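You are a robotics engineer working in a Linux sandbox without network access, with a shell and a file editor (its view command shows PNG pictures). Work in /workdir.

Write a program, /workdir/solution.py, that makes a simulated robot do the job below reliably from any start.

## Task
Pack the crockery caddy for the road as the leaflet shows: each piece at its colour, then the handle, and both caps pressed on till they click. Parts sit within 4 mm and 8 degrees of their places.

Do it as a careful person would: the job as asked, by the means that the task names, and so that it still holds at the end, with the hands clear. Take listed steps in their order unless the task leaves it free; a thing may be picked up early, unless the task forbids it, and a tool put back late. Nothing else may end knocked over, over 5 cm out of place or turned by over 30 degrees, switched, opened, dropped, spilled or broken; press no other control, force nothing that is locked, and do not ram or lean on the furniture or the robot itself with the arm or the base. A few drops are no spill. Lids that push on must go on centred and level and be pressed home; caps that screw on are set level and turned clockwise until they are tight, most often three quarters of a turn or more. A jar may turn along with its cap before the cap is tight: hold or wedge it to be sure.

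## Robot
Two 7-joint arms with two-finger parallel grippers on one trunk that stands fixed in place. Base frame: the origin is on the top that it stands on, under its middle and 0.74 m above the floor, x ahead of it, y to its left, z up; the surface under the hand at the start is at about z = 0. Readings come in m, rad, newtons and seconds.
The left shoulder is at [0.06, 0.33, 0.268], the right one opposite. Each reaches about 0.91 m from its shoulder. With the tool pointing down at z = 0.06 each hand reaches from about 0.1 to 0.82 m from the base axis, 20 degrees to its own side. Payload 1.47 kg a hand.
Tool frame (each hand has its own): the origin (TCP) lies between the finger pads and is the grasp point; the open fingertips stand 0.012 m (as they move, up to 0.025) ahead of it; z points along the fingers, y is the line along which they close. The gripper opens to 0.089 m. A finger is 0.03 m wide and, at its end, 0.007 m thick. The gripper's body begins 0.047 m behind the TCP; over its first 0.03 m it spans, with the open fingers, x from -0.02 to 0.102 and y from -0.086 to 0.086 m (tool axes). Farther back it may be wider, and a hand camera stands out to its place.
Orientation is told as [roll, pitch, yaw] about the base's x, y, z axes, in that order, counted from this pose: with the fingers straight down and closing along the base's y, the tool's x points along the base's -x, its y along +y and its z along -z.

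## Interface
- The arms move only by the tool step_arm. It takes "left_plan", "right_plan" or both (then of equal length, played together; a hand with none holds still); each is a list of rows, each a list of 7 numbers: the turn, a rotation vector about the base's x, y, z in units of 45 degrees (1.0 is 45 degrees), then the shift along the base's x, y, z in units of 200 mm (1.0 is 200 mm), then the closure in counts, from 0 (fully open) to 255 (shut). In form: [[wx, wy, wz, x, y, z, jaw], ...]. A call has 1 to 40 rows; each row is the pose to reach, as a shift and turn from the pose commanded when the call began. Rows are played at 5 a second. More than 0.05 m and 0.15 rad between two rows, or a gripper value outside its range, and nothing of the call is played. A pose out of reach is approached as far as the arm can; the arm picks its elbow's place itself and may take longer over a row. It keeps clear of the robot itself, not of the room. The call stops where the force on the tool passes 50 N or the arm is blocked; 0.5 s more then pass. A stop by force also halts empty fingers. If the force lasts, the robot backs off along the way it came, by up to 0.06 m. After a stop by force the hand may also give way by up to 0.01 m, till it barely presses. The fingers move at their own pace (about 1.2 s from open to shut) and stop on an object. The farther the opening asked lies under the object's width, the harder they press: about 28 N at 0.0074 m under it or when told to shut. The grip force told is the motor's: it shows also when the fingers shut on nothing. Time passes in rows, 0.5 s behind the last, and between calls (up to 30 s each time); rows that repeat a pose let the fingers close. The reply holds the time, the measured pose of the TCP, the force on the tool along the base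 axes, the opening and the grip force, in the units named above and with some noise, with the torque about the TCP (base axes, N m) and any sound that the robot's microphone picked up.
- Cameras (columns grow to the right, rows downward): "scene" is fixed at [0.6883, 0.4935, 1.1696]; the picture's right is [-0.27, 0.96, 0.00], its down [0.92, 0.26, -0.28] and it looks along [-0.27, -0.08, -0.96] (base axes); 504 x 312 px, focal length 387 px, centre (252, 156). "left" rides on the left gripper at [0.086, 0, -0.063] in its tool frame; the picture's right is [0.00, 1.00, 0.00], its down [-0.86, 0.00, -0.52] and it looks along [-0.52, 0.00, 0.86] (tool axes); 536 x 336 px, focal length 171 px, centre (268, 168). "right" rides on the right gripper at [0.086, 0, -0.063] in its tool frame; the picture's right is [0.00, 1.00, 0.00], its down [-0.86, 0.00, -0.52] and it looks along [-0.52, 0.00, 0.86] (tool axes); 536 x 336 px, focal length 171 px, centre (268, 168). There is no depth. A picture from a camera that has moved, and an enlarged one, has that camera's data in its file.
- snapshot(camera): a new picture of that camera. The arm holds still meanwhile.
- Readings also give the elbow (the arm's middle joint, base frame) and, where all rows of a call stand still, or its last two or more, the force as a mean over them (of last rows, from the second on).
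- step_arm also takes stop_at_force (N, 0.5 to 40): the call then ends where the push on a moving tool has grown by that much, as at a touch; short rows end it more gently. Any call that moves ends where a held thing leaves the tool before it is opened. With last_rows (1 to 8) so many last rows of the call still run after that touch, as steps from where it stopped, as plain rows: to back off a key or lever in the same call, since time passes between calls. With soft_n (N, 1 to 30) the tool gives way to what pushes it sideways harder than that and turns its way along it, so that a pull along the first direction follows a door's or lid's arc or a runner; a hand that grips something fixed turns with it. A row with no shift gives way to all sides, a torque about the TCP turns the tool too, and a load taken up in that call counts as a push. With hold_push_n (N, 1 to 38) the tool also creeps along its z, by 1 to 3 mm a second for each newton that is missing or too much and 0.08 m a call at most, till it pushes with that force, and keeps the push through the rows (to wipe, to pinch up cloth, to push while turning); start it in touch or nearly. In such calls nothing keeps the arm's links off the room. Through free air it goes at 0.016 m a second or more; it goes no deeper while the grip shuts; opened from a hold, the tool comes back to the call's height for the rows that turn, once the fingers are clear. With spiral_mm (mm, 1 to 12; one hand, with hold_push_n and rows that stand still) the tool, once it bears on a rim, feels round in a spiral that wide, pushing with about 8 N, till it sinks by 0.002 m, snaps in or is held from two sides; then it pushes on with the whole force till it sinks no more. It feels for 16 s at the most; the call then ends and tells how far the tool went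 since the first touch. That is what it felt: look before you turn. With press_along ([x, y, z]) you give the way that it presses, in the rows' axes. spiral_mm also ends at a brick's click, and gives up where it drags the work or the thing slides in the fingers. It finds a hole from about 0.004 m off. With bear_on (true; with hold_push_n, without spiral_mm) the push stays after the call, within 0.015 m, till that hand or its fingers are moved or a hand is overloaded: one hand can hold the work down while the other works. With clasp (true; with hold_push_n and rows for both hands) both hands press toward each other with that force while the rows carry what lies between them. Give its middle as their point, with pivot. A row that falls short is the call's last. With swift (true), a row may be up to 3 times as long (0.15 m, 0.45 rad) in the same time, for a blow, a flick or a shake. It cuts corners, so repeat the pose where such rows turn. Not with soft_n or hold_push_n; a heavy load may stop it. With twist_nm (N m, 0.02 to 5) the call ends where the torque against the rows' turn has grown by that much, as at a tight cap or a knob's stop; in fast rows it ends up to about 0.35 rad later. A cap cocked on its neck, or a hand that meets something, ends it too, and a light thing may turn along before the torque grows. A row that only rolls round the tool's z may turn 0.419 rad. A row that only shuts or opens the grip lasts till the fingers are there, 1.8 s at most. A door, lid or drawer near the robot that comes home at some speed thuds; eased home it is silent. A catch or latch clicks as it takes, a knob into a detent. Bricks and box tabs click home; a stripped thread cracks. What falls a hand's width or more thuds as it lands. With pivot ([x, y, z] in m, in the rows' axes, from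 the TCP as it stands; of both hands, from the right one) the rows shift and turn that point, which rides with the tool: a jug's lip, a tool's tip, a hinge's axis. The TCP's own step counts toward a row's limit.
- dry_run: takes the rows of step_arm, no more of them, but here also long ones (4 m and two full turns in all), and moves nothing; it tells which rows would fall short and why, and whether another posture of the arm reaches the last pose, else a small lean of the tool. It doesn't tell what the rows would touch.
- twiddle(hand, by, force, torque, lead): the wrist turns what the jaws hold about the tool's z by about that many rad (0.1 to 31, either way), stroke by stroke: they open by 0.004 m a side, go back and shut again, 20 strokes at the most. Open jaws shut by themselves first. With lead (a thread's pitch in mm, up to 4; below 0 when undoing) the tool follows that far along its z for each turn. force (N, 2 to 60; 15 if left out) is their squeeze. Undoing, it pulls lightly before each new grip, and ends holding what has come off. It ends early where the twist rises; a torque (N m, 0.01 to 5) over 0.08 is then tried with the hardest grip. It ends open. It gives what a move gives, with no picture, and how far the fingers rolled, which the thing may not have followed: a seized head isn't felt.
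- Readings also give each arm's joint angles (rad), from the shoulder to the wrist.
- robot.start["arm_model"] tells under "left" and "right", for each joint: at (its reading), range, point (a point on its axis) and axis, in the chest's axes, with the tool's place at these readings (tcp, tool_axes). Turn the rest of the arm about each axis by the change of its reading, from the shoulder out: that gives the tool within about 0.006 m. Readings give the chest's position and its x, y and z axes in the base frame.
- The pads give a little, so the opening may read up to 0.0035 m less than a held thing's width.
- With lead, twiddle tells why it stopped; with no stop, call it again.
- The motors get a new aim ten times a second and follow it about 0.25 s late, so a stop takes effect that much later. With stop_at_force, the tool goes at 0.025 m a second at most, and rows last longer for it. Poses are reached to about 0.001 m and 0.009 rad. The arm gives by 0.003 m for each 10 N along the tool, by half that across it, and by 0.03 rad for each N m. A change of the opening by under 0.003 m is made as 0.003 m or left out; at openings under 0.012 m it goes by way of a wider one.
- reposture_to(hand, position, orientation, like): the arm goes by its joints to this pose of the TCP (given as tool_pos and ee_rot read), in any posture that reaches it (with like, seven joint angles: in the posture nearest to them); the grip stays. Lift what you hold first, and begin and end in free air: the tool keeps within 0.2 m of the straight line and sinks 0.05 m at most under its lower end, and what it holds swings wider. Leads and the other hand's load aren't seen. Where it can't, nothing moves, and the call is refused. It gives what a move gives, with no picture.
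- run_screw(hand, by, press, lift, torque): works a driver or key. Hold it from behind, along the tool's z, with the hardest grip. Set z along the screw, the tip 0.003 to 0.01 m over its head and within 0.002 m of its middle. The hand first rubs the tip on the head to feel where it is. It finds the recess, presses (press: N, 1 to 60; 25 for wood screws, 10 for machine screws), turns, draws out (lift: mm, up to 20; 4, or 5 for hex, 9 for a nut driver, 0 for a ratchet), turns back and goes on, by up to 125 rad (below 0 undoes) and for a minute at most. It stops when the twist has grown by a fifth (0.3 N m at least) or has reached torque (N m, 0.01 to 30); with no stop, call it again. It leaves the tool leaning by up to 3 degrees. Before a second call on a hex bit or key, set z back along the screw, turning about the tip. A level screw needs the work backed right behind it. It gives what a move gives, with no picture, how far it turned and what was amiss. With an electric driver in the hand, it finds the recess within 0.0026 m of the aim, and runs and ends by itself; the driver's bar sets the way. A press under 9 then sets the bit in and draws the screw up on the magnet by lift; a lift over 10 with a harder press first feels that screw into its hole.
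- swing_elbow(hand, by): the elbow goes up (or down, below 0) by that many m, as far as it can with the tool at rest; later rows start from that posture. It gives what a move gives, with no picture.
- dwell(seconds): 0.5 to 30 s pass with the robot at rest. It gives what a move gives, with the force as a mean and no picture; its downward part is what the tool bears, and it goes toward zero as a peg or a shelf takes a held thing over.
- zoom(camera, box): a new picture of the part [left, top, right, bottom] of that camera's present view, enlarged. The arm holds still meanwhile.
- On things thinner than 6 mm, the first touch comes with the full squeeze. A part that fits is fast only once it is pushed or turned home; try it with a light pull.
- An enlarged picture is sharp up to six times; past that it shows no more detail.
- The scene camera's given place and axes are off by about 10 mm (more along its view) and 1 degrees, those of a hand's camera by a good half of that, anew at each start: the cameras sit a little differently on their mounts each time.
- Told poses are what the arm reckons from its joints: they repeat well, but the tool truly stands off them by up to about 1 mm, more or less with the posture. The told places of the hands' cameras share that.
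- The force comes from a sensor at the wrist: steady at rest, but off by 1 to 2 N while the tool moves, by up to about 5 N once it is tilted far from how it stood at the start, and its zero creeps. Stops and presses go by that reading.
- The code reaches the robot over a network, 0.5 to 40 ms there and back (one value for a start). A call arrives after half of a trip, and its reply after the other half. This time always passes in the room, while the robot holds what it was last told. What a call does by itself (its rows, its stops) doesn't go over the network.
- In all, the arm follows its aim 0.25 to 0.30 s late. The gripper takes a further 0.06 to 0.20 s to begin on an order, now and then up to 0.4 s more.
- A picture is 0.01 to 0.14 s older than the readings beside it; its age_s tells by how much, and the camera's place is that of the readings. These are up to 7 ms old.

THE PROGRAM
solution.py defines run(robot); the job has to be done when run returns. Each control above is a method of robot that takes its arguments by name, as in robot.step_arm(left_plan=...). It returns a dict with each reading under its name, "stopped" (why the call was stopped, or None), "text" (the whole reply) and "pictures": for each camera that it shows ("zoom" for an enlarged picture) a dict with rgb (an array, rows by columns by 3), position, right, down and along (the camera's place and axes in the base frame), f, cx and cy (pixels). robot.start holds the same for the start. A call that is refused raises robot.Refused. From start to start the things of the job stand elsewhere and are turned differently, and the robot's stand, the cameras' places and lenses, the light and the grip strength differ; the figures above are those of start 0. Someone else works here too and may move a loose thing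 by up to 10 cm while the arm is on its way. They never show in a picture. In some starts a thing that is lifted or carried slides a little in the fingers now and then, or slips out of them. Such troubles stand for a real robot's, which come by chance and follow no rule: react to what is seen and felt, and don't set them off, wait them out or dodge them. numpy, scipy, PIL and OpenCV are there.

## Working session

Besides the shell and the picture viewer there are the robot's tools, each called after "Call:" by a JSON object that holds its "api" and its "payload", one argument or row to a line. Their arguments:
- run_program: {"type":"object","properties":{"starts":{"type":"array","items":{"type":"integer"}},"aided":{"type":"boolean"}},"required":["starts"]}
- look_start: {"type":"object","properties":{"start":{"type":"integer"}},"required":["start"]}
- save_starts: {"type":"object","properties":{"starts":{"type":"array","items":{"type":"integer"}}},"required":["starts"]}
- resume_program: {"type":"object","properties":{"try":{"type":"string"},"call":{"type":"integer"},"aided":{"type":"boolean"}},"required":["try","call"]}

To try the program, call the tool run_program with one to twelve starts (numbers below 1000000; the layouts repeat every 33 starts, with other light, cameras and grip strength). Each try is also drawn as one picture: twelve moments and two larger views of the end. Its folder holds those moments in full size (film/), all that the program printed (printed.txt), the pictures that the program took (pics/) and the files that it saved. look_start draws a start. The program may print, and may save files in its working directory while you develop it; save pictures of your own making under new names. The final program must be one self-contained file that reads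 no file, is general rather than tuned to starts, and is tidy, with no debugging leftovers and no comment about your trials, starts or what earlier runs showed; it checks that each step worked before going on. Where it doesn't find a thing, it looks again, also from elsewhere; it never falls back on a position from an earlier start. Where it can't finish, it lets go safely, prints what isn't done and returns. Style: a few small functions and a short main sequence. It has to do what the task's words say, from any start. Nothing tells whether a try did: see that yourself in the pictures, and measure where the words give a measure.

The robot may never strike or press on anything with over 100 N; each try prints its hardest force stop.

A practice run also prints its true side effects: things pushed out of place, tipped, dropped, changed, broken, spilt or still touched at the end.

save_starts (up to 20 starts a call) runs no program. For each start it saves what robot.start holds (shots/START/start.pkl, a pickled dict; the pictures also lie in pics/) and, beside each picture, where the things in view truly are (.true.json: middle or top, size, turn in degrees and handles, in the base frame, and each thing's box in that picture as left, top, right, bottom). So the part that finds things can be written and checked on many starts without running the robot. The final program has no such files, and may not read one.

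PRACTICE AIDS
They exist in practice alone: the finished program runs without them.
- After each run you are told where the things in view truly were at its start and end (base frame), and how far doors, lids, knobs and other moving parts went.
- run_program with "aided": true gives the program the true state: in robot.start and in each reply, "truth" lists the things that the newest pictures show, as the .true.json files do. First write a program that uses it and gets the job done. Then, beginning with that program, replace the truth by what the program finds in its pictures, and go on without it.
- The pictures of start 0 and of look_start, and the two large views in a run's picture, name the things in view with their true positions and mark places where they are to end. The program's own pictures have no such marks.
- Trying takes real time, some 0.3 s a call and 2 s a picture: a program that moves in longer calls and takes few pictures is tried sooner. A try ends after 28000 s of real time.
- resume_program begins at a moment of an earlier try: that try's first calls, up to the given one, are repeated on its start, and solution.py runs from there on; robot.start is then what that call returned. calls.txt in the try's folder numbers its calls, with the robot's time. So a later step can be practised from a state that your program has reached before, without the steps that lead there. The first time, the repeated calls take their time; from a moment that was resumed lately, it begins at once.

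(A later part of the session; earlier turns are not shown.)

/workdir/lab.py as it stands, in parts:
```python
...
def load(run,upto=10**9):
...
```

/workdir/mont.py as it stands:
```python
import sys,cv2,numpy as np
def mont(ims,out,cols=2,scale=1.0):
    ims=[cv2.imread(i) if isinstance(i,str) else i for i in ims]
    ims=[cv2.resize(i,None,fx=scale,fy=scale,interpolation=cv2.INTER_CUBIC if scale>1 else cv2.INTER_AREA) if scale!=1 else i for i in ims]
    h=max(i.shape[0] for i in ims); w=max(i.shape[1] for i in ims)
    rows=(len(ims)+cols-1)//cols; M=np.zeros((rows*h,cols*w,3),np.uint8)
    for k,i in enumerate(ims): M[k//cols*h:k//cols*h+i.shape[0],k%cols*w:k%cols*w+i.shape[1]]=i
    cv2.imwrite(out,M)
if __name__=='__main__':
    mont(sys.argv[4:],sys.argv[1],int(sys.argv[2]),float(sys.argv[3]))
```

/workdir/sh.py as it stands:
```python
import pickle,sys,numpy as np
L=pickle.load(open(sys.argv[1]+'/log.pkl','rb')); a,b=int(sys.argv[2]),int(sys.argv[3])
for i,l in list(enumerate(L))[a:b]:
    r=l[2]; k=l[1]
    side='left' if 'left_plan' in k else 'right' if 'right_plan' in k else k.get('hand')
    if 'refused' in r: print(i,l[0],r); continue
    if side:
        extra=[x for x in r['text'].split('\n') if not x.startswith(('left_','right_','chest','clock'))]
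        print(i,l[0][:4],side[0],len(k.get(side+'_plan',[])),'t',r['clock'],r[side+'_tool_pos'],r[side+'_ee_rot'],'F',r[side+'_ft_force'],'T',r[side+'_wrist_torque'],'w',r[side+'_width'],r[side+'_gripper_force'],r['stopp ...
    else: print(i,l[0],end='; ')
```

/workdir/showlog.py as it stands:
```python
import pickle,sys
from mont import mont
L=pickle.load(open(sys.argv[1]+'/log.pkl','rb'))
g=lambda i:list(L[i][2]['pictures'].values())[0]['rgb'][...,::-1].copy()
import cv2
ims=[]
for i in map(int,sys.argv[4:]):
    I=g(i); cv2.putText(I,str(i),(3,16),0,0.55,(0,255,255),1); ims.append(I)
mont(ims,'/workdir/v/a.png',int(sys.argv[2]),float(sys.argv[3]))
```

```bash
cd /workdir && cat runs/010_start6/notes.txt | cut -c1-130
```

```text
  72 red plate 2.754 left tilt -29.379
  81   there red plate [2.0 0.7 0.1] 0.709
  84   width 3.200 3.000 [0.300 0.000 0.100]
  86   bias [-1.6 0.8 0.1] [0.095 0.428 0.003]
  90   hold 3.119 [-0.6 0.3 -1.6] 0.987 0.567 3.200
  94   hold 2.802 [-0.6 -0.1 -2.5] 0.207 0.557 3.200
  98   hold 1.602 [-0.2 0.4 -1.3] 0.214 0.578 3.200
  98   caddy [-0.083 -0.056 -0.163] 0.808
 100   down [-0.2 -0.1 -1.4] [0.200 0.100 0.500]
 103 yellow plate 1.740 left tilt -19.663
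 111   there yellow plate [-0.0 1.0 -0.0] 0.771
 114   width 3.200 3.000 [0.700 0.000 0.300]
 116   bias [0.7 0.6 1.9] [0.175 0.797 0.009]
 120   hold 1.547 [-0.0 0.2 -1.2] 0.286 0.559 3.200
 124   hold 1.766 [-0.3 0.2 -1.6] 0.062 0.591 3.200
 128   hold 2.224 [-0.0 0.3 -2.1] 0.193 0.575 3.200
 128   caddy [0.010 -0.007 -0.422] 0.829
 130   down [-0.175 0.013 0.399] [0.300 0.200 0.700]
 133 green plate 1.265 left tilt -29.385
 141   there green plate [1.4 0.8 0.1] 0.774
 144   width 3.200 3.000 [0.500 0.100 0.000]
 146   bias [1.4 0.2 0.1] [0.112 0.511 0.007]
 150   hold 6.306 [-3.4 1.0 -0.8] 1.833 0.536 3.200
 154   hold 3.453 [-0.4 1.0 -1.7] 1.085 0.556 3.200
 158   hold 3.248 [-0.1 -0.6 -2.7] 0.385 0.545 3.200
 158   caddy [0.002 -0.465 -0.001] 0.786
 160   down [-0.1 -0.1 -2.1] [0.400 0.200 -0.700]
 163 blue plate 4.131 left tilt -39.125
 171   there blue plate [1.1 0.5 0.0] 0.691
 174   width 3.200 3.000 [0.400 0.600 0.400]
 176   bias [2.4 -0.6 -0.2] [-0.022 -0.096 -0.002]
 180   hold 9.382 [-5.1 1.9 1.1] 2.554 0.498 3.200
 184   hold 1.579 [-0.621 0.504 -0.543] 0.487 0.516 3.200
 188   hold 1.173 [-0.1 0.2 -1.0] 0.283 0.517 3.200
 188   caddy [-0.108 -0.012 0.176] 0.779
 190   down [-0.4 -0.1 1.4] [0.2 0.1 1.0]
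 211   seated red plate [-4.9 -2.1 -0.7] [3.0 0.8 -0.2] 0.806
 211   seated yellow plate [-1.0 -3.5 -0.4] [4.2 1.7 0.2] 0.851
 211   seated green plate [-4.5 -3.0 -1.1] [3.1 1.8 0.1] 0.800
 211   seated blue plate [-2.8 -4.0 -1.3] [3.9 -0.7 0.1] 0.899
 211 red cup 2.519 left tilt -29.221
 219   there red cup [-0.692 0.071 -0.001] 0.856
 222   width 59.700 60.000 [0.600 0.100 0.600]
 224   bias [2.1 -0.3 2.5] [0.119 0.348 -0.001]
 228   hold 0.590 [-0.063 0.167 -0.312] 0.275 0.766 59.700
 233   hold 1.139 [-1.1 -0.1 -0.1] 0.522 0.513 59.700
 237   hold 1.456 [-1.3 -0.2 -0.4] 0.471 0.758 59.700
 237   caddy [0.077 0.703 -0.641] 0.775
 239   down [0.548 -0.658 0.299] [0.300 -0.200 0.900]
 242 blue cup 3.635 left tilt -29.221
 252   doubt yellow cup 0.295 0.287 [8.6 -8.7 -0.0]
 252   there blue cup [1.3 0.3 -0.0] 0.826
 255   width 59.700 60.000 [0.000 0.300 0.500]
 257   bias [1.2 -0.6 -0.1] [0.579 0.291 -0.002]
 261   hold 2.132 [-0.301 0.248 0.426] 1.060 0.770 59.700
 266   hold 2.486 [-0.136 0.703 0.612] 1.006 0.531 59.700
 270   hold 1.007 [0.904 0.203 -0.138] 0.573 0.572 59.700
 270   caddy [1.1 -0.4 -0.6] 0.737
 272   down [-0.183 0.348 0.196] [0.000 -0.100 0.500]
 275 yellow cup 1.937 left tilt -29.221
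 284   there yellow cup [-0.315 -0.081 -0.000] 0.827
 287   width 58.000 60.000 [0.200 0.300 0.600]
 289   bias [1.9 1.1 2.5] [-0.120 0.314 0.000]
 293   hold 0.501 [0.306 0.266 -0.096] 0.177 0.776 58.000
 298   hold 0.928 [-0.747 0.142 -0.263] 0.155 0.812 58.000
 302   hold 0.225 [0.024 0.065 0.203] 0.041 0.776 58.000
 302   caddy [0.093 0.435 -0.016] 0.841
 304   down [0.375 -0.615 0.300] [0.1 0.5 1.0]
 307 green cup 2.897 left tilt -38.961
 316   doubt spoon stand 0.000 0.155 [-30.8 100.7 -0.0]
 316   there green cup [-0.8 1.1 -0.0] 0.762
 319   width 59.200 60.000 [0.300 -0.200 0.600]
 321   bias [-0.348 0.815 0.734] [0.117 0.083 0.000]
 325   hold 0.826 [-0.213 -0.252 0.113] 0.467 0.732 59.200
 329   hold 1.269 [1.1 0.2 0.5] 0.178 0.766 59.200
 333   hold 1.836 [1.8 -0.2 -0.1] 0.576 0.681 59.200
 333   caddy [0.332 -0.293 -0.032] 0.781
 335   down [0.199 -0.098 0.298] [-0.200 0.600 0.300]
 356   seated red cup [-0.867 0.005 -0.699] [-0.358 -0.201 0.566] 0.876
 356   seated blue cup [0.261 0.068 0.052] [0.202 -0.295 -0.086] 0.833
 356   seated yellow cup [0.225 0.114 -0.073] [0.1 -0.5 -2.6] 0.881
 356   seated green cup [1.3 0.3 0.2] [-0.109 0.366 -0.077] 0.821
 356 red egg cup 0.871 left tilt -9.740
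 364   there red egg cup [0.092 0.855 -0.001] 0.871
 367   width 40.900 42.000 [0.500 0.400 0.500]
 369   bias [-2.0 1.4 -0.8] [0.176 0.944 -0.003]
 373   hold 0.300 [-0.011 -0.178 0.035] 0.294 0.681 40.900
 377   hold 2.841 [2.0 -0.2 1.1] 3.223 0.585 40.900
 381   hold 0.759 [0.695 -0.094 0.247] 0.141 0.617 40.900
 381   caddy [-0.188 0.272 -0.321] 0.766
 383   down [0.277 -0.561 -0.004] [0.400 0.700 0.900]
 386 yellow egg cup 2.576 left tilt -19.481
 394   there yellow egg cup [0.9 2.4 -0.0] 0.858
 397   width 41.200 42.000 [0.500 -0.200 0.700]
 399   bias [1.0 1.5 -0.8] [-0.173 0.159 -0.001]
 403   hold 0.526 [0.134 0.367 0.287] 0.075 0.710 41.200
 407   hold 1.316 [0.4 1.2 0.2] 0.216 0.716 41.200
 411   hold 2.171 [1.7 0.6 0.7] 1.630 0.604 40.900
 411   caddy [-0.141 0.423 -0.480] 0.765
 413   down [0.171 -0.074 0.198] [0.100 0.000 0.600]
 416 green egg cup 2.421 left tilt -19.481
 424   there green egg cup [0.8 1.5 -0.0] 0.839
 427   width 41.500 42.000 [0.400 0.400 0.400]
 429   bias [-1.4 0.3 -0.2] [-0.146 0.568 -0.000]
 433   hold 0.477 [-0.013 0.054 -0.277] 0.344 0.711 41.500
 438   hold 0.309 [-0.281 0.079 0.048] 0.182 0.716 40.900
 442   hold 0.650 [-0.107 0.132 0.297] 0.616 0.529 40.900
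 442   caddy [-0.359 -0.274 -0.380] 0.791
 444   down [0.418 0.392 0.099] [0.200 0.500 0.800]
 447 blue egg cup 1.112 left tilt -9.740
 455   there blue egg cup [0.2 1.3 -0.0] 0.878
 458   width 42.000 42.000 [0.300 -0.100 0.500]
 460   bias [-1.6 1.0 -1.0] [0.077 0.774 -0.002]
 464   hold 1.054 [0.598 0.106 0.307] 1.637 0.685 42.000
 468   hold 7.976 [5.3 1.8 3.3] 9.204 0.559 42.000
 472   hold 6.559 [-4.2 -1.4 -2.1] 9.166 0.770 42.000
 472   caddy [-0.212 -0.283 -0.581] 0.654
 474   down [0.012 -0.104 0.558] [0.600 0.100 0.900]
 495   seated red egg cup [-0.382 -0.367 -0.319] [0.0 -0.1 -2.3] 0.867
 495   seated yellow egg cup [-0.1 1.3 -0.2] [0.0 -0.0 -2.4] 0.868
 495   seated green egg cup [-0.545 0.394 -0.388] [0.142 0.204 -0.976] 0.859
 495   seated blue egg cup [-1.4 -0.3 -0.5] [0.104 0.210 0.009] 0.864
 495 red spoon 0.563 left tilt -9.740
 503   there red spoon [-0.1 -0.8 -1.2] 0.836
 506   width 7.500 7.000 [0.400 0.300 0.500]
 508   bias [0.241 -0.610 0.198] [0.259 -0.108 0.001]
 512   hold 0.868 [-0.302 -0.090 -0.476] 0.171 0.790 7.500
 517   hold 12.195 [7.9 -2.1 7.2] 1.545 0.493 7.500
 521   hold 7.499 [-6.2 2.6 -3.0] 1.183 0.758 7.500
 521   caddy [-0.075 -0.078 -0.361] 0.822
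 523   down [1.0 -0.1 4.0] [0.2 0.5 1.2]
 524   spiral [4.2 -0.4 3.4] [-1.6 0.8 9.3] 7.500
 527 yellow spoon 2.630 left tilt 9.740
 535   there yellow spoon [-0.208 -0.255 -0.622] 0.757
 538   width 7.200 7.000 [0.600 0.200 0.800]
 540   bias [-0.411 0.016 -0.295] [-0.141 0.302 -0.001]
 544   hold 0.937 [0.461 0.076 0.808] 0.103 0.760 7.200
 549   hold 1.662 [-0.3 1.5 -0.1] 0.574 0.780 7.500
 553   hold 1.945 [-0.5 1.9 0.1] 0.562 0.759 7.500
 553   caddy [0.4 0.3 -1.4] 0.830
 555   down [0.066 -0.658 -0.397] [0.2 0.1 1.3]
 558 green spoon 3.056 left tilt -9.740
 571   there green spoon [0.732 0.208 -0.249] 0.806
 574   width 7.200 7.000 [0.500 0.000 0.700]
 576   bias [0.275 0.127 -0.722] [-0.044 0.642 -0.000]
 580   hold 2.444 [-0.185 -0.389 0.514] 0.865 0.756 7.200
 585   hold 2.330 [-0.6 1.0 0.6] 0.992 0.675 7.500
 589   hold 2.086 [-0.2 1.5 0.2] 0.619 0.805 7.500
 589   caddy [-0.071 -0.109 -0.527] 0.779
 591   down [0.988 -0.179 0.489] [0.1 -0.1 1.2]
 594 blue spoon 2.028 left tilt -9.740
 603   there blue spoon [-0.223 -0.157 -0.775] 0.813
 606   width 7.200 7.000 [0.4 0.3 1.0]
 608   bias [-0.500 -0.289 0.047] [-0.101 0.111 -0.000]
 612   hold 0.456 [-0.224 0.136 -0.082] 0.198 0.771 7.500
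 616   hold 7.090 [1.5 0.4 0.4] 2.221 0.507 7.500
 620   hold 2.072 [-1.8 0.4 -0.2] 1.521 0.704 7.500
 620   caddy [-0.106 -0.172 -0.559] 0.816
 622   down [1.5 -0.2 3.5] [3.3 -0.4 -1.7]
 643   seated red spoon [-0.162 -0.282 0.379] [0.2 0.1 -1.8] 0.827
 643   seated yellow spoon [-1.0 0.7 0.4] [0.1 0.4 -1.1] 0.774
 643   seated green spoon [-0.032 0.442 -0.007] [-0.000 -0.105 0.532] 0.840
 643   seated blue spoon [-0.085 -0.239 0.343] [-0.127 -0.186 -0.120] 0.828
 643 salt pot 3.694 left tilt -29.221
 651   there salt pot [0.046 -0.326 -0.000] 0.822
 654   width 33.600 34.000 [0.7 0.6 1.0]
 656   bias [-1.3 0.1 -0.5] [-0.113 0.426 0.001]
 660   hold 3.593 [0.417 -0.040 0.702] 2.754 0.784 33.600
 665   hold 0.646 [0.013 0.417 0.294] 0.163 0.826 33.600
 669   hold 0.732 [-0.527 0.196 -0.319] 0.097 0.782 33.600
 669   caddy [0.182 0.208 0.040] 0.798
 671   down [-0.0 -0.4 1.3] [0.0 0.3 1.6]
 683   seated salt pot [-1.2 0.2 -0.3] [-0.0 0.0 1.1] 0.721
 683 handle 1.553 left tilt -19.481
 691   there handle [0.507 -0.964 -0.000] 0.695
 694   width 11.900 11.400 [0.100 0.000 0.900]
 696   bias [-0.1 -1.6 -1.8] [0.066 -0.007 -0.000]
 697 TROUBLE handle it could not be lifted
 769   there caddy [-0.3 -1.1 -0.0] 0.570
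 769   there leaflet [-1.2 -1.0 0.0] 0.530
 769   there spoon stand [-0.082 -0.148 0.002] 0.847
 769   there handle [0.332 -0.982 -0.000] 0.571
 769   there right cap [-0.068 -0.180 0.000] 0.818
 769   there left cap [0.030 0.007 0.000] 0.774
 769 handle 1.565 left tilt -29.221
 777   there handle [0.709 0.081 -0.000] 0.710
 780   width 11.900 11.400 [0.300 0.300 0.700]
 782   bias [-0.175 -0.567 -0.203] [-0.119 0.012 0.000]
 786   hold 0.618 [-0.133 -0.288 -0.219] 0.193 0.475 11.900
 791   hold 2.914 [0.219 -0.524 0.785] 1.212 0.438 11.900
 795   hold 2.108 [0.207 -0.343 0.449] 0.947 0.441 11.900
 795   caddy [-0.3 1.0 0.1] 0.772
 797   down [0.087 -0.064 -0.198] [0.2 0.1 1.7]
 809   seated handle [-0.7 1.4 -0.4] [0.012 0.160 0.151] 0.610
 809 right cap 5.488 left tilt -9.740
 817   there right cap [0.231 0.267 -0.000] 0.856
 820   width 22.900 22.800 [0.300 0.500 0.900]
 822   bias [-1.4 0.6 -0.3] [-0.047 0.658 0.001]
 826   hold 0.554 [-0.429 -0.095 -0.256] 0.385 0.832 22.900
 831   hold 1.705 [-1.0 1.1 -0.6] 1.013 0.635 22.900
 835   hold 0.925 [-0.733 0.490 -0.152] 0.643 0.665 22.900
 835   caddy [-0.815 -0.061 -0.168] 0.487
 837   down [0.2 0.0 10.1] [0.0 0.5 1.4]
 838   spiral [1.5 0.8 1.5] [0.3 0.4 2.2] 22.900
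 839   press 15 [0.300 0.000 0.000] [0.2 0.1 2.4] False
 840   press 25 [0.5 -0.9 -3.8] [-0.7 0.5 2.7] False
 841   press 35 [0.7 -1.7 -5.0] [-1.3 0.5 2.8] False
 844 left cap 7.499 left tilt -9.740
 853   there left cap [0.156 0.713 -0.000] 0.866
 856   width 22.900 22.800 [0.5 0.3 1.1]
 858   bias [-0.2 1.3 -0.5] [0.159 0.048 0.000]
 862   hold 0.730 [0.122 0.428 -0.460] 0.310 0.705 22.900
 866   hold 1.406 [-0.1 1.3 0.3] 0.575 0.691 22.900
 870   hold 1.100 [0.3 1.0 0.0] 0.451 0.831 22.900
 870   caddy [0.6 1.2 -0.4] 0.576
 872   down [-0.1 -0.0 10.6] [-0.1 -0.3 1.3]
 873   spiral [-0.3 -1.8 1.4] [0.2 0.6 2.5] 22.900
 874   press 15 [0.400 -0.100 0.000] [-0.3 0.4 2.9] False
 875   press 25 [0.7 0.7 -4.4] [0.4 0.0 1.4] False
 876   press 35 [0.8 1.2 -5.5] [-0.4 -0.2 1.4] False
 889   seated right cap [0.8 1.3 1.7] [-0.730 0.007 0.369] 0.838
 889   seated left cap [-0.5 -0.5 -1.1] [-0.933 0.403 0.060] 0.773
```

```bash
cd /workdir && python sh.py runs/010_start6 692 699; echo; python sh.py runs/010_start6 832 880; cat runs/010_start6/printed.txt | tail -20
```

```text
692 step l 2 t 887.6 [0.5009, 0.3002, 0.0982] [-0.002, -0.34, -1.681] F [0.1, 0.1, 1.0] T [0.04, -0.01, 0.0] w 0.0357 0.1  left joints allow a turn about the tool's z of: [4.189, -1.92] [1.2s]
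693 step l 2 t 890.0 [0.5009, 0.3009, 0.0559] [-0.002, -0.34, -1.681] F [-0.3, 0.1, 0.8] T [0.03, -0.06, 0.01] w 0.0357 0.1  left joints allow a turn about the tool's z of: [5.061, -2.094] [2.3s]
694 step l 3 t 892.0 [0.501, 0.3008, 0.0568] [-0.002, -0.34, -1.681] F [0.1, 0.0, 0.9] T [0.11, 0.0, -0.01] w 0.0119 28.4  left joints allow a turn about the tool's z of: [5.061, -2.094] [2.4s]
695 snapshot; 696 zoom; 697 step l 5 t 893.4 [0.5014, 0.3014, 0.0867] [0.0, -0.34, -1.681] F [0.1, 0.2, 0.6] T [0.01, 0.0, -0.01] w 0.0 20.1 stopped in row 5 (left hand): the held thing left the tool; the commanded pose is now the measured one left joints allow a turn about the tool's z of: [4.189, -2.094] stopped in row 5 (left hand): the held thing left the tool; the commanded pose is now the measured one [1.7s]
698 step l 3 t 895.0 [0.5013, 0.3014, 0.0867] [0.0, -0.34, -1.681] F [-0.1, 0.3, 0.7] T [0.0, -0.03, 0.0] w 0.0099 0.2  left joints allow a turn about the tool's z of: [4.189, -2.094] [1.7s]

832 step l 2 t 1010.7 [0.2545, 0.2118, 0.2482] [0.0, -0.167, 1.574] F [0.1, 0.3, 1.2] T [-0.07, -0.02, 0.0] w 0.0229 28.1  left joints allow a turn about the tool's z of: [3.84, -4.887] [2.5s]
833 snapshot; 834 zoom; 835 zoom; 836 step l 3 t 1012.2 [0.2537, 0.2111, 0.2413] [-0.007, -0.173, 1.566] F [0.3, 0.4, 1.4] T [-0.1, 0.03, 0.01] w 0.0229 27.5  left joints allow a turn about the tool's z of: [3.84, -4.887] [2.5s]
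837 step l 11 t 1014.1 [0.2538, 0.2117, 0.2337] [-0.007, -0.173, 1.568] F [0.0, 0.5, 1.4] T [-0.05, -0.02, 0.0] w 0.0229 28.2 stopped in row 7 (left hand): the force on the tool changed by as much as was asked; the commanded pose now lies on the row's line, as far along as the tool got left joints allow a turn about the tool's z of: [3.665, -4.887] stopped in row 7 (left hand): the force on the tool changed by as much as was asked; the commanded pose now lies on the row's line, as far along as the tool got [4.6s]
838 step l 3 t 1018.8 [0.2551, 0.2125, 0.2251] [-0.012, -0.173, 1.567] F [0.3, 0.4, 2.2] T [-0.08, 0.08, 0.02] w 0.0229 28.5 stopped in row 3 (left hand): it sank and bears again, or is held from two sides; the commanded pose is now the measured one left joints allow a turn about the tool's z of: [3.665, -4.887] the left tool went since the first touch: [0.0004, 0.0008, -0.0081] stopped in row 3 (left hand): it sank and bears again, or is held from two sides; the commanded pose is now the measured one [18.0s]
839 step l 16 t 1020.8 [0.2554, 0.2125, 0.2251] [-0.012, -0.171, 1.569] F [0.2, 0.1, 2.4] T [-0.03, 0.07, 0.01] w 0.0229 27.7 stopped in row 7 (left hand): the force on the tool changed by as much as was asked; the commanded pose now lies on the row's line, as far along as the tool got left joints allow a turn about the tool's z of: [3.665, -4.887] stopped in row 7 (left hand): the force on the tool changed by as much as was asked; the commanded pose now lies on the row's line, as far along as the tool got [7.7s]
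840 step l 16 t 1024.5 [0.2556, 0.2116, 0.2213] [-0.012, -0.171, 1.569] F [-0.7, 0.5, 2.7] T [-0.06, 0.03, 0.0] w 0.0229 28.0 stopped in row 16 (left hand): the force on the tool changed by as much as was asked; the commanded pose now lies on the row's line, as far along as the tool got left joints allow a turn about the tool's z of: [3.665, -4.887] stopped in row 16 (left hand): the force on the tool changed by as much as was asked; the commanded pose now lies on the row's line, as far along as the tool got [15.5s]
841 step l 17 t 1028.5 [0.2558, 0.2108, 0.2201] [-0.012, -0.166, 1.578] F [-1.3, 0.5, 2.8] T [-0.05, -0.03, 0.12] w 0.0229 28.0 stopped in row 17 (left hand): the force on the tool passed its limit at 50 N (the readings are from after the stop); the commanded pose is now the measured one left joints allow a turn about the tool's z of: [3.665, -4.887] stops so far: 1, the hardest at 50 N stopped in row 17 (left hand): the force on the tool passed its limit at 50 N (the readings are from after the stop); the commanded pose is now the measured one [16.5s]
842 step l 3 t 1029.9 [0.2559, 0.2109, 0.2195] [-0.012, -0.166, 1.578] F [0.2, 0.1, 1.0] T [-0.04, 0.01, 0.0] w 0.0299 0.0  left joints allow a turn about the tool's z of: [3.665, -4.887] stops so far: 1, the hardest at 50 N [2.9s]
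843 step l 5 t 1031.4 [0.2557, 0.211, 0.2492] [-0.012, -0.166, 1.578] F [0.1, 0.4, 0.8] T [-0.08, 0.0, -0.01] w 0.0299 0.1  left joints allow a turn about the tool's z of: [3.84, -4.887] stops so far: 1, the hardest at 50 N [1.6s]
844 step l 2 t 1032.4 [0.256, 0.2109, 0.2599] [-0.012, -0.164, 1.578] F [0.2, 0.1, 0.7] T [-0.03, 0.02, 0.0] w 0.0299 0.1  left joints allow a turn about the tool's z of: [3.84, -4.887] stops so far: 1, the hardest at 50 N [1.0s]
845 repo l 0 t 1035.1 [0.3823, 0.3063, 0.3628] [-0.033, -0.192, 1.751] F [0.1, 0.3, 1.1] T [-0.08, 0.0, 0.0] w 0.0299 0.0  stops so far: 1, the hardest at 50 N [3.8s]
846 repo l 0 t 1036.8 [0.452, 0.5045, 0.2595] [0.0, -0.171, 1.861] F [0.3, -0.3, 1.0] T [0.02, 0.03, 0.0] w 0.0299 0.1  stops so far: 1, the hardest at 50 N [1.8s]
847 snapshot; 848 zoom; 849 zoom; 850 zoom; 851 step l 5 t 1044.9 [0.4521, 0.5035, 0.0803] [0.003, -0.171, 1.866] F [0.3, 0.2, 1.5] T [-0.06, 0.02, 0.0] w 0.042 0.1  left joints allow a turn about the tool's z of: [1.571, -4.538] stops so far: 1, the hardest at 50 N [7.5s]
852 snapshot; 853 zoom; 854 step l 2 t 1046.0 [0.4521, 0.505, 0.0709] [-0.005, -0.166, 1.869] F [0.2, 0.1, 1.4] T [-0.05, 0.0, 0.0] w 0.042 0.1  left joints allow a turn about the tool's z of: [1.571, -4.538] stops so far: 1, the hardest at 50 N [1.0s]
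855 step l 2 t 1048.4 [0.4525, 0.5047, 0.03] [0.0, -0.173, 1.867] F [0.5, 0.2, 1.1] T [-0.06, 0.05, 0.01] w 0.042 0.0  left joints allow a turn about the tool's z of: [2.269, -5.411] stops so far: 1, the hardest at 50 N [2.1s]
856 step l 3 t 1050.2 [0.4526, 0.5047, 0.0302] [-0.002, -0.173, 1.867] F [0.5, 0.3, 1.1] T [-0.06, 0.05, 0.01] w 0.0229 27.9  left joints allow a turn about the tool's z of: [2.269, -5.411] stops so far: 1, the hardest at 50 N [2.4s]
857 snapshot; 858 zoom; 859 step l 5 t 1051.8 [0.4521, 0.5046, 0.0602] [-0.002, -0.173, 1.867] F [0.3, 0.2, 0.9] T [-0.05, 0.02, 0.0] w 0.0229 27.7  left joints allow a turn about the tool's z of: [1.745, -4.538] stops so far: 1, the hardest at 50 N [2.6s]
860 step l 6 t 1053.6 [0.4523, 0.5045, 0.2606] [-0.002, -0.173, 1.867] F [0.4, 0.1, 0.6] T [-0.03, 0.03, 0.0] w 0.0229 28.0  left joints allow a turn about the tool's z of: [1.571, -4.538] stops so far: 1, the hardest at 50 N [3.1s]
861 snapshot; 862 zoom; 863 repo l 0 t 1056.7 [0.2571, 0.3863, 0.2642] [-0.005, -0.173, -2.092] F [0.4, 0.3, 1.1] T [-0.02, 0.04, -0.01] w 0.0229 28.2  stops so far: 1, the hardest at 50 N [6.2s]
864 snapshot; 865 zoom; 866 zoom; 867 step l 2 t 1058.2 [0.2558, 0.387, 0.2493] [0.002, -0.175, -2.095] F [0.3, 0.5, 1.1] T [-0.05, 0.01, 0.0] w 0.0229 28.3  left joints allow a turn about the tool's z of: [5.236, -4.189] stops so far: 1, the hardest at 50 N [2.7s]
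868 snapshot; 869 zoom; 870 zoom; 871 step l 3 t 1059.7 [0.2569, 0.3879, 0.2425] [-0.007, -0.173, -2.084] F [0.1, 0.4, 0.8] T [-0.02, -0.01, 0.0] w 0.0229 28.0  left joints allow a turn about the tool's z of: [5.236, -4.014] stops so far: 1, the hardest at 50 N [2.5s]
872 step l 12 t 1061.6 [0.2568, 0.3879, 0.2348] [0.002, -0.176, -2.094] F [-0.1, -0.3, 1.3] T [0.02, 0.01, -0.01] w 0.0229 27.7 stopped in row 7 (left hand): the force on the tool changed by as much as was asked; the commanded pose now lies on the row's line, as far along as the tool got left joints allow a turn about the tool's z of: [5.236, -4.014] stops so far: 1, the hardest at 50 N stopped in row 7 (left hand): the force on the tool changed by as much as was asked; the commanded pose now lies on the row's line, as far along as the tool got [4.3s]
873 step l 3 t 1065.6 [0.2566, 0.3861, 0.2256] [-0.004, -0.18, -2.096] F [0.2, 0.6, 2.5] T [-0.05, 0.01, 0.0] w 0.0229 27.7 stopped in row 3 (left hand): it sank and bears again, or is held from two sides; the commanded pose is now the measured one left joints allow a turn about the tool's z of: [5.236, -2.443] the left tool went since the first touch: [-0.0006, -0.0018, -0.0089] stops so far: 1, the hardest at 50 N stopped in row 3 (left hand): it sank and bears again, or is held from two sides; the commanded pose is now the measured one [14.5s]
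874 step l 16 t 1067.6 [0.257, 0.386, 0.2256] [-0.005, -0.181, -2.096] F [-0.3, 0.4, 2.9] T [-0.04, 0.03, -0.01] w 0.0229 28.0 stopped in row 7 (left hand): the force on the tool changed by as much as was asked; the commanded pose now lies on the row's line, as far along as the tool got left joints allow a turn about the tool's z of: [5.236, -2.443] stops so far: 1, the hardest at 50 N stopped in row 7 (left hand): the force on the tool changed by as much as was asked; the commanded pose now lies on the row's line, as far along as the tool got [7.0s]
875 step l 16 t 1071.6 [0.2573, 0.3868, 0.2212] [-0.005, -0.18, -2.094] F [0.4, 0.0, 1.4] T [0.05, 0.03, 0.03] w 0.0223 27.7 stopped in row 16 (left hand): the force on the tool changed by as much as was asked; the commanded pose now lies on the row's line, as far along as the tool got left joints allow a turn about the tool's z of: [5.061, -2.269] heard: snap stops so far: 1, the hardest at 50 N stopped in row 16 (left hand): the force on the tool changed by as much as was asked; the commanded pose now lies on the row's line, as far along as the tool got [15.0s]
876 step l 17 t 1075.4 [0.2574, 0.3873, 0.2201] [-0.007, -0.18, -2.096] F [-0.4, -0.2, 1.4] T [0.09, 0.09, 0.01] w 0.0223 27.6 stopped in row 17 (left hand): the force on the tool changed by as much as was asked; the commanded pose now lies on the row's line, as far along as the tool got left joints allow a turn about the tool's z of: [5.061, -2.269] stops so far: 1, the hardest at 50 N stopped in row 17 (left hand): the force on the tool changed by as much as was asked; the commanded pose now lies on the row's line, as far along as the tool got [18.7s]
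877 step l 3 t 1076.8 [0.2573, 0.3873, 0.22] [-0.007, -0.18, -2.094] F [0.3, 0.5, 0.9] T [-0.05, 0.03, -0.01] w 0.0296 0.0  left joints allow a turn about the tool's z of: [5.061, -2.269] stops so far: 1, the hardest at 50 N [3.9s]
878 step l 5 t 1078.3 [0.2576, 0.3874, 0.2503] [-0.007, -0.178, -2.095] F [0.1, 0.7, 0.8] T [-0.08, -0.01, 0.0] w 0.0296 0.0  left joints allow a turn about the tool's z of: [5.236, -4.189] stops so far: 1, the hardest at 50 N [1.6s]
879 step l 2 t 1079.3 [0.2572, 0.387, 0.2597] [-0.007, -0.178, -2.095] F [0.3, 0.3, 0.8] T [-0.01, 0.01, -0.01] w 0.0296 0.0  left joints allow a turn about the tool's z of: [5.411, -4.189] stops so far: 1, the hardest at 50 N [1.1s]
not done: []
real s 1975 cpu s 87 calls 890
```

```bash
cd /workdir && python sh.py runs/009_start1 800 2000 | cut -c1-330 | tail -30; tail -30 runs/009_start1/notes.txt
```

```text
 552   hold [-0.299 0.087 0.184] [-0.100 -0.087 0.048] 0.866
 552   caddy [0.791 -0.401 0.208] 0.831
 554   down [-0.6 -0.1 1.8] [-1.2 0.0 1.3] stopped in row 12 (left hand): the force on the tool changed by as much as was asked; the commanded pose now lies on the row's line, as far along as the tool got
 558   seated [5.1 0.9 2.8] [0.8 -2.8 -2.7] 0.694
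 559 handle 1.487 left tilt -29.221
 564   sight [-0.7 -4.6 0.0] 0.717
 567   width 0.012 0.011 [-0.300 0.200 0.800]
 571   hold [-3.6 0.1 0.7] [0.0 1.4 0.2] 0.563
 577   hold [-0.133 -0.018 0.457] [0.040 0.034 0.015] 0.540
 577   caddy [0.106 -0.774 0.010] 0.638
 579   down [0.5 -0.4 1.5] [-0.5 -0.2 1.1] stopped in row 17 (left hand): the force on the tool changed by as much as was asked; the commanded pose now lies on the row's line, as far along as the tool got
 583   seated [-0.3 -7.3 2.1] [1.4 0.2 -0.2] 0.676
 584 right cap 6.350 left tilt 9.740
 590   sight [-0.6 1.3 0.0] 0.860
 593   width 0.023 0.023 [-0.200 0.500 0.600]
 597   hold [0.812 0.165 -0.810] [-0.067 -0.147 0.001] 0.826
 603   hold [0.571 -0.656 -0.841] [0.234 -0.895 -0.011] 0.841
 603   caddy [0.028 -0.524 0.139] 0.501
 605   down [0.3 -0.4 11.3] [-0.7 0.6 1.0] stopped in row 6 (left hand): the force on the tool changed by as much as was asked; the commanded pose now lies on the row's line, as far along as the tool got
 609   hold [0.337 -0.260 0.058] [0.1 -1.3 -0.0] 0.843
 609   caddy [-0.059 -0.420 0.064] 0.476
 611   down [-0.3 -0.5 10.8] [-0.500 0.200 0.400] stopped in row 6 (left hand): the force on the tool changed by as much as was asked; the commanded pose now lies on the row's line, as far along as the tool got
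 615   hold [0.572 -0.027 -0.099] [-0.004 -0.786 -0.003] 0.849
 615   caddy [-0.127 -0.349 0.216] 0.456
 617   down [-0.2 -0.0 2.5] [-0.8 0.9 1.5] stopped in row 11 (left hand): the force on the tool changed by as much as was asked; the commanded pose now lies on the row's line, as far along as the tool got
 621   seated [0.1 -1.4 1.2] [-0.504 -0.479 0.194] 0.813
 622 left cap 6.449 left tilt -9.740
 628   sight [-1.7 0.2 0.0] 0.869
 631   width 0.023 0.023 [-0.200 0.300 0.700]
 635   hold [3.3 -0.2 -2.7] [0.1 -2.3 -0.0] 0.816
```

View /workdir/runs/010_start6/film.png

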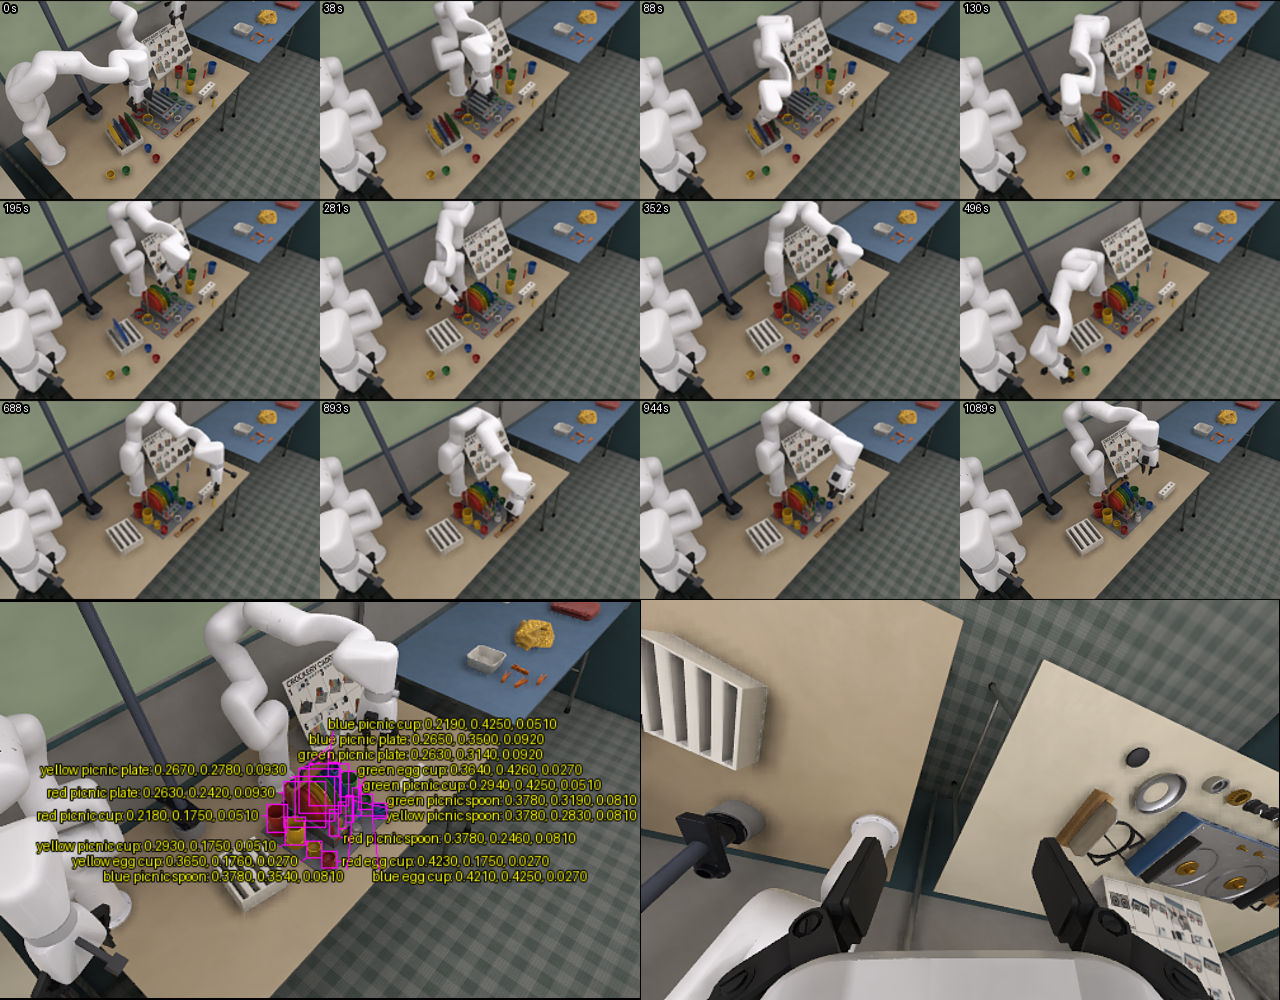

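```bash
cd /workdir && cat > tr.py <<'E'
import pickle,sys
L=pickle.load(open(sys.argv[1]+'/log.pkl','rb')); name=sys.argv[2]; a,b=int(sys.argv[3]),int(sys.argv[4])
for i,l in list(enumerate(L))[a:b]:
    t=l[2].get('truth')
    if t and l[0]!='zoom':
        for x in (t['things'] if isinstance(t,dict) else t):
            if name in x['name'].replace('picnic ',''): print(i,l[2].get('left_tool_pos'),{k:v for k,v in x.items() if k not in('box','boxes','size','handles')})
E
python tr.py runs/010_start6 cap 805 900; python showlog.py runs/010_start6 3 1 834 835 870 883 884 886 887 888 889; grep -h -o "heard: [a-z ,]*" runs/0{09,10}_start*/calls.txt | sort | uniq -c; head -5 runs/010_start6/calls.txt
```

```text
1 1.0 s step_arm
2 1.9 s step_arm
3 4.4 s reposture_to
4 8.2 s reposture_to
5 8.2 s snapshotTraceback (most recent call last):
  File "/workdir/showlog.py", line 8, in <module>
    I=g(i); cv2.putText(I,str(i),(3,16),0,0.55,(0,255,255),1); ims.append(I)
  File "/workdir/showlog.py", line 4, in <lambda>
    g=lambda i:list(L[i][2]['pictures'].values())[0]['rgb'][...,::-1].copy()
               ~~~~~~~~~~~~~~~~~~~~~~~~~~~~~~~~~~^^^
IndexError: list index out of range
```

View /workdir/v/a.png

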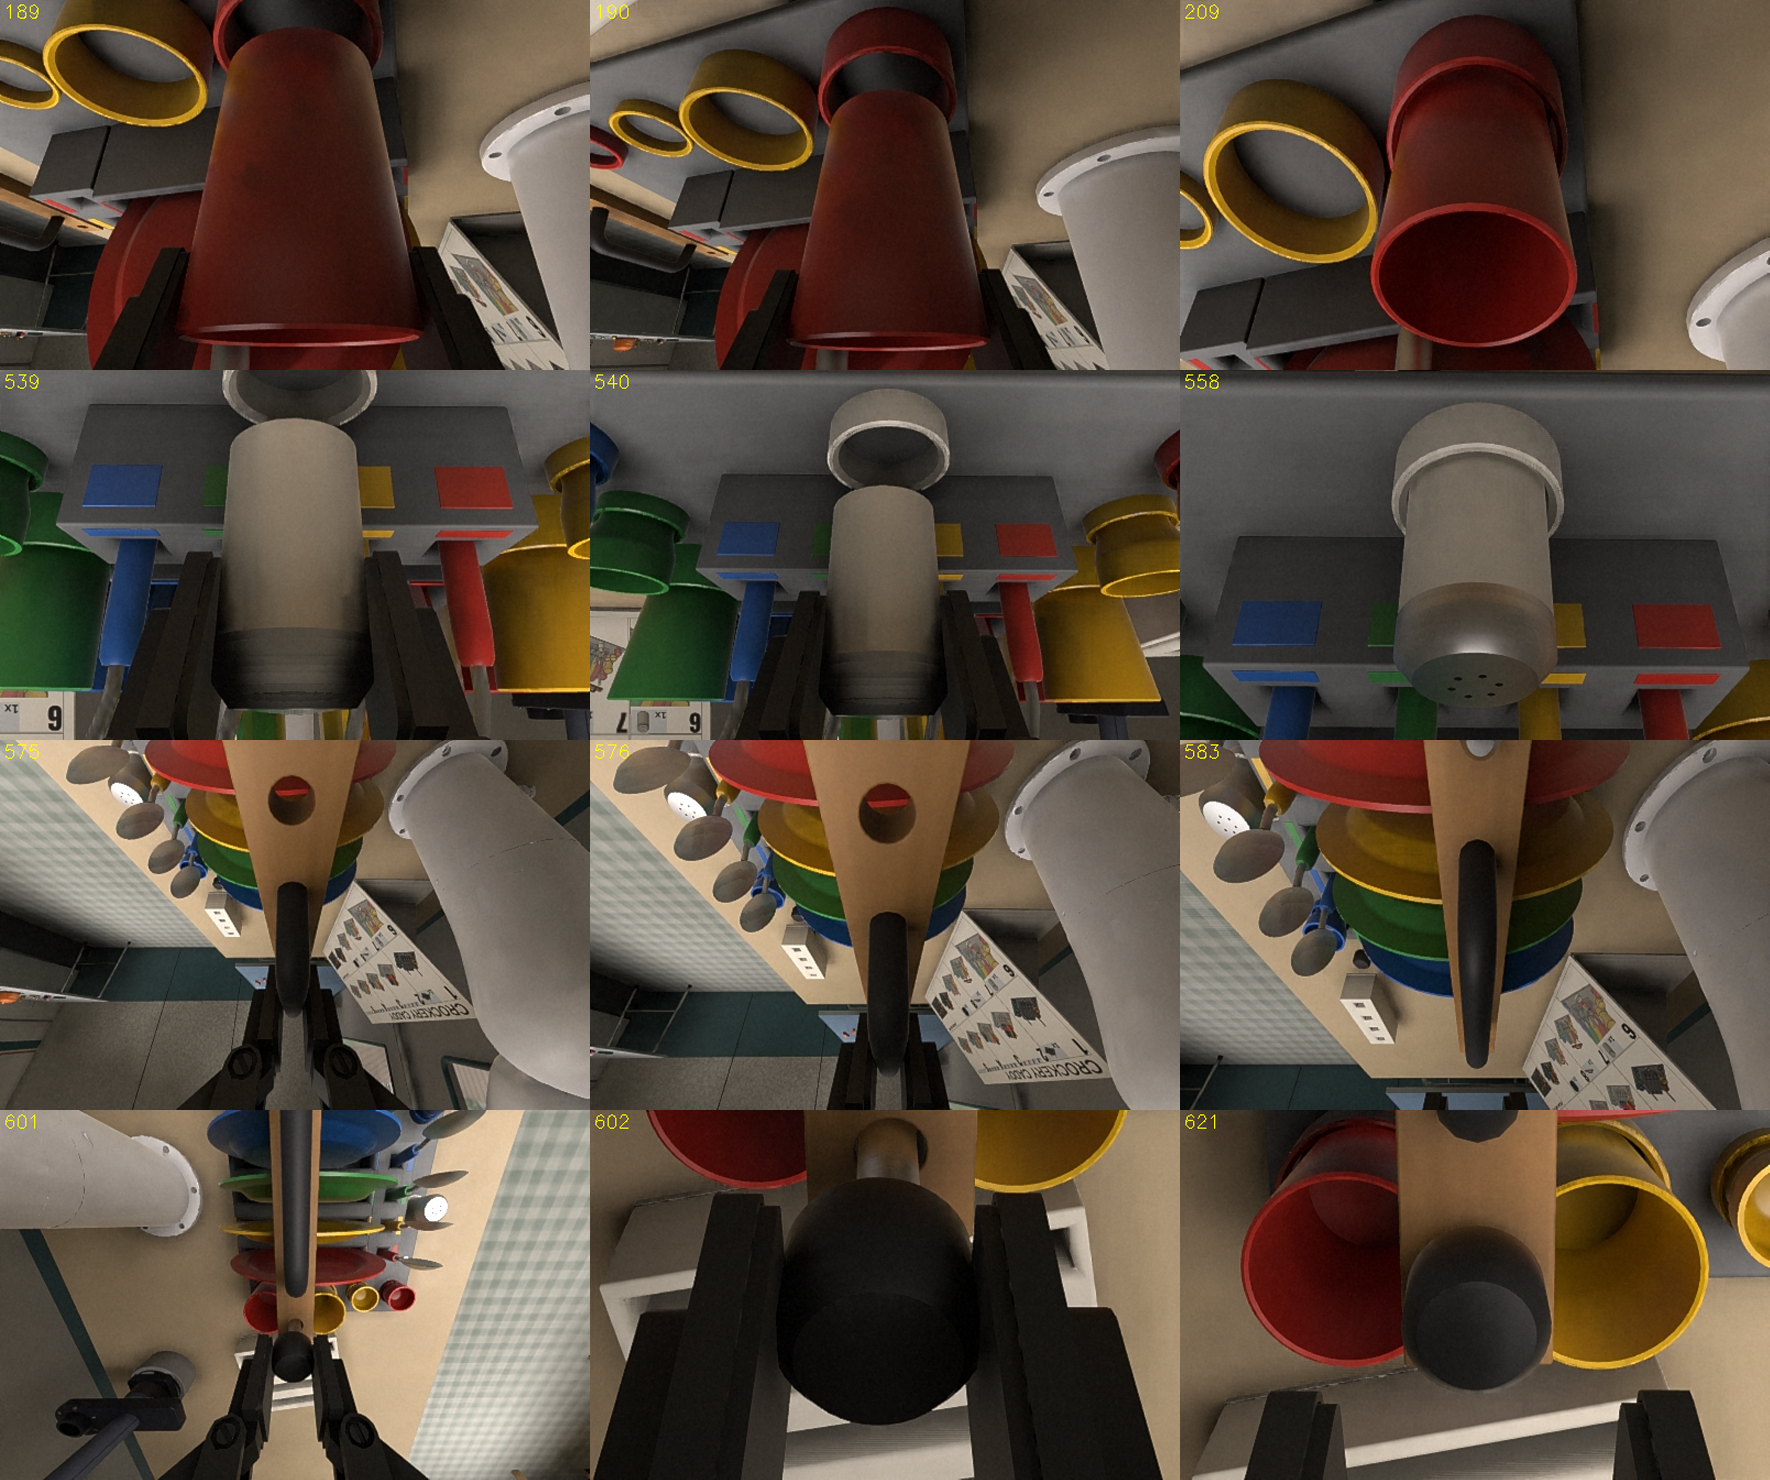

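```bash
cd /workdir && python - <<'E'
import pickle
L=pickle.load(open('runs/010_start6/log.pkl','rb'))
for i in (833,834,880,881,882,883,884,885,886,887,888,889):
    print(i,L[i][0],list(L[i][2].get('pictures',{})), type(L[i][2].get('truth')), len(L[i][2].get('truth') or []))
t=L[881][2]['truth'] or L[882][2]['truth']
print(str(t)[:1500])
import collections,glob,re
c=collections.Counter()
for f in sorted(glob.glob('runs/01*/log.pkl'))+['runs/009_start1/log.pkl']:
    L=pickle.load(open(f,'rb'))
    for i,l in enumerate(L):
        t=l[2].get('text','')
        for m in re.findall(r'heard: .*',t): print(f[5:-8],i,m)
        if 'left the tool' in t: print(f[5:-8],i,'LEFT TOOL',l[0])
E
```

```text
833 snapshot ['left'] <class 'list'> 16
834 zoom ['zoom'] <class 'list'> 16
880 reposture_to [] <class 'list'> 16
881 reposture_to [] <class 'list'> 16
882 snapshot ['left'] <class 'list'> 16
883 zoom ['zoom'] <class 'list'> 16
884 reposture_to [] <class 'list'> 16
885 snapshot ['left'] <class 'list'> 16
886 reposture_to [] <class 'list'> 16
887 snapshot ['left'] <class 'list'> 16
888 zoom ['zoom'] <class 'list'> 16
889 zoom ['zoom'] <class 'list'> 16
[{'name': 'red picnic plate', 'centre': [0.263, 0.242, 0.093], 'size': [0.17, 0.17, 0.014], 'yaw': 37.0, 'tilt': 87, 'foot_top_z': [0.002, 0.183]}, {'name': 'red picnic cup', 'centre': [0.218, 0.175, 0.051], 'size': [0.06, 0.058, 0.085], 'yaw': -89.0, 'tilt': 0, 'foot_top_z': [0.008, 0.093]}, {'name': 'red egg cup', 'centre': [0.423, 0.175, 0.027], 'size': [0.042, 0.042, 0.038], 'yaw': -57.0, 'tilt': 0, 'foot_top_z': [0.008, 0.046]}, {'name': 'red picnic spoon', 'centre': [0.378, 0.246, 0.081], 'size': [0.012, 0.032, 0.146], 'yaw': 89.0, 'tilt': 0, 'foot_top_z': [0.008, 0.154]}, {'name': 'yellow picnic plate', 'centre': [0.267, 0.278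, 0.093], 'size': [0.17, 0.17, 0.014], 'yaw': 75.0, 'tilt': 86, 'foot_top_z': [0.006, 0.179]}, {'name': 'yellow picnic cup', 'centre': [0.293, 0.175, 0.051], 'size': [0.06, 0.058, 0.085], 'yaw': 150.0, 'tilt': 0, 'foot_top_z': [0.008, 0.093]}, {'name': 'yellow egg cup', 'centre': [0.365, 0.176, 0.027], 'size': [0.042, 0.042, 0.038], 'yaw': -32.0, 'tilt': 0, 'foot_top_z': [0.008, 0.046]}, {'name': 'yellow picnic spoon', 'centre': [0.378, 0.283, 0.081], 'size': [0.012, 0.032, 0.146], 'yaw': 90.0, 'tilt': 0, 'foot_top_z': [0.008, 0.154]}, {'name': 'green picnic plate', 'centre': [0.263, 0.314, 0.092], 'size': [0.17, 0.17, 0.014], 'yaw': 24.0, 'tilt': 87, 'foot_top_z': [-0.003, 0.187]}, {'name': 'green picnic cup', 'centre': [0.294, 0.425, 0.051], 'size': [0.06, 0.058, 0.085], 'yaw': -157.0, 'tilt': 0, 'foot_top_z': [0.008, 0.093]}, {'name': 'green eg
010_start4 179 LEFT TOOL step_arm
010_start6 697 LEFT TOOL step_arm
010_start6 875 heard: snap
```

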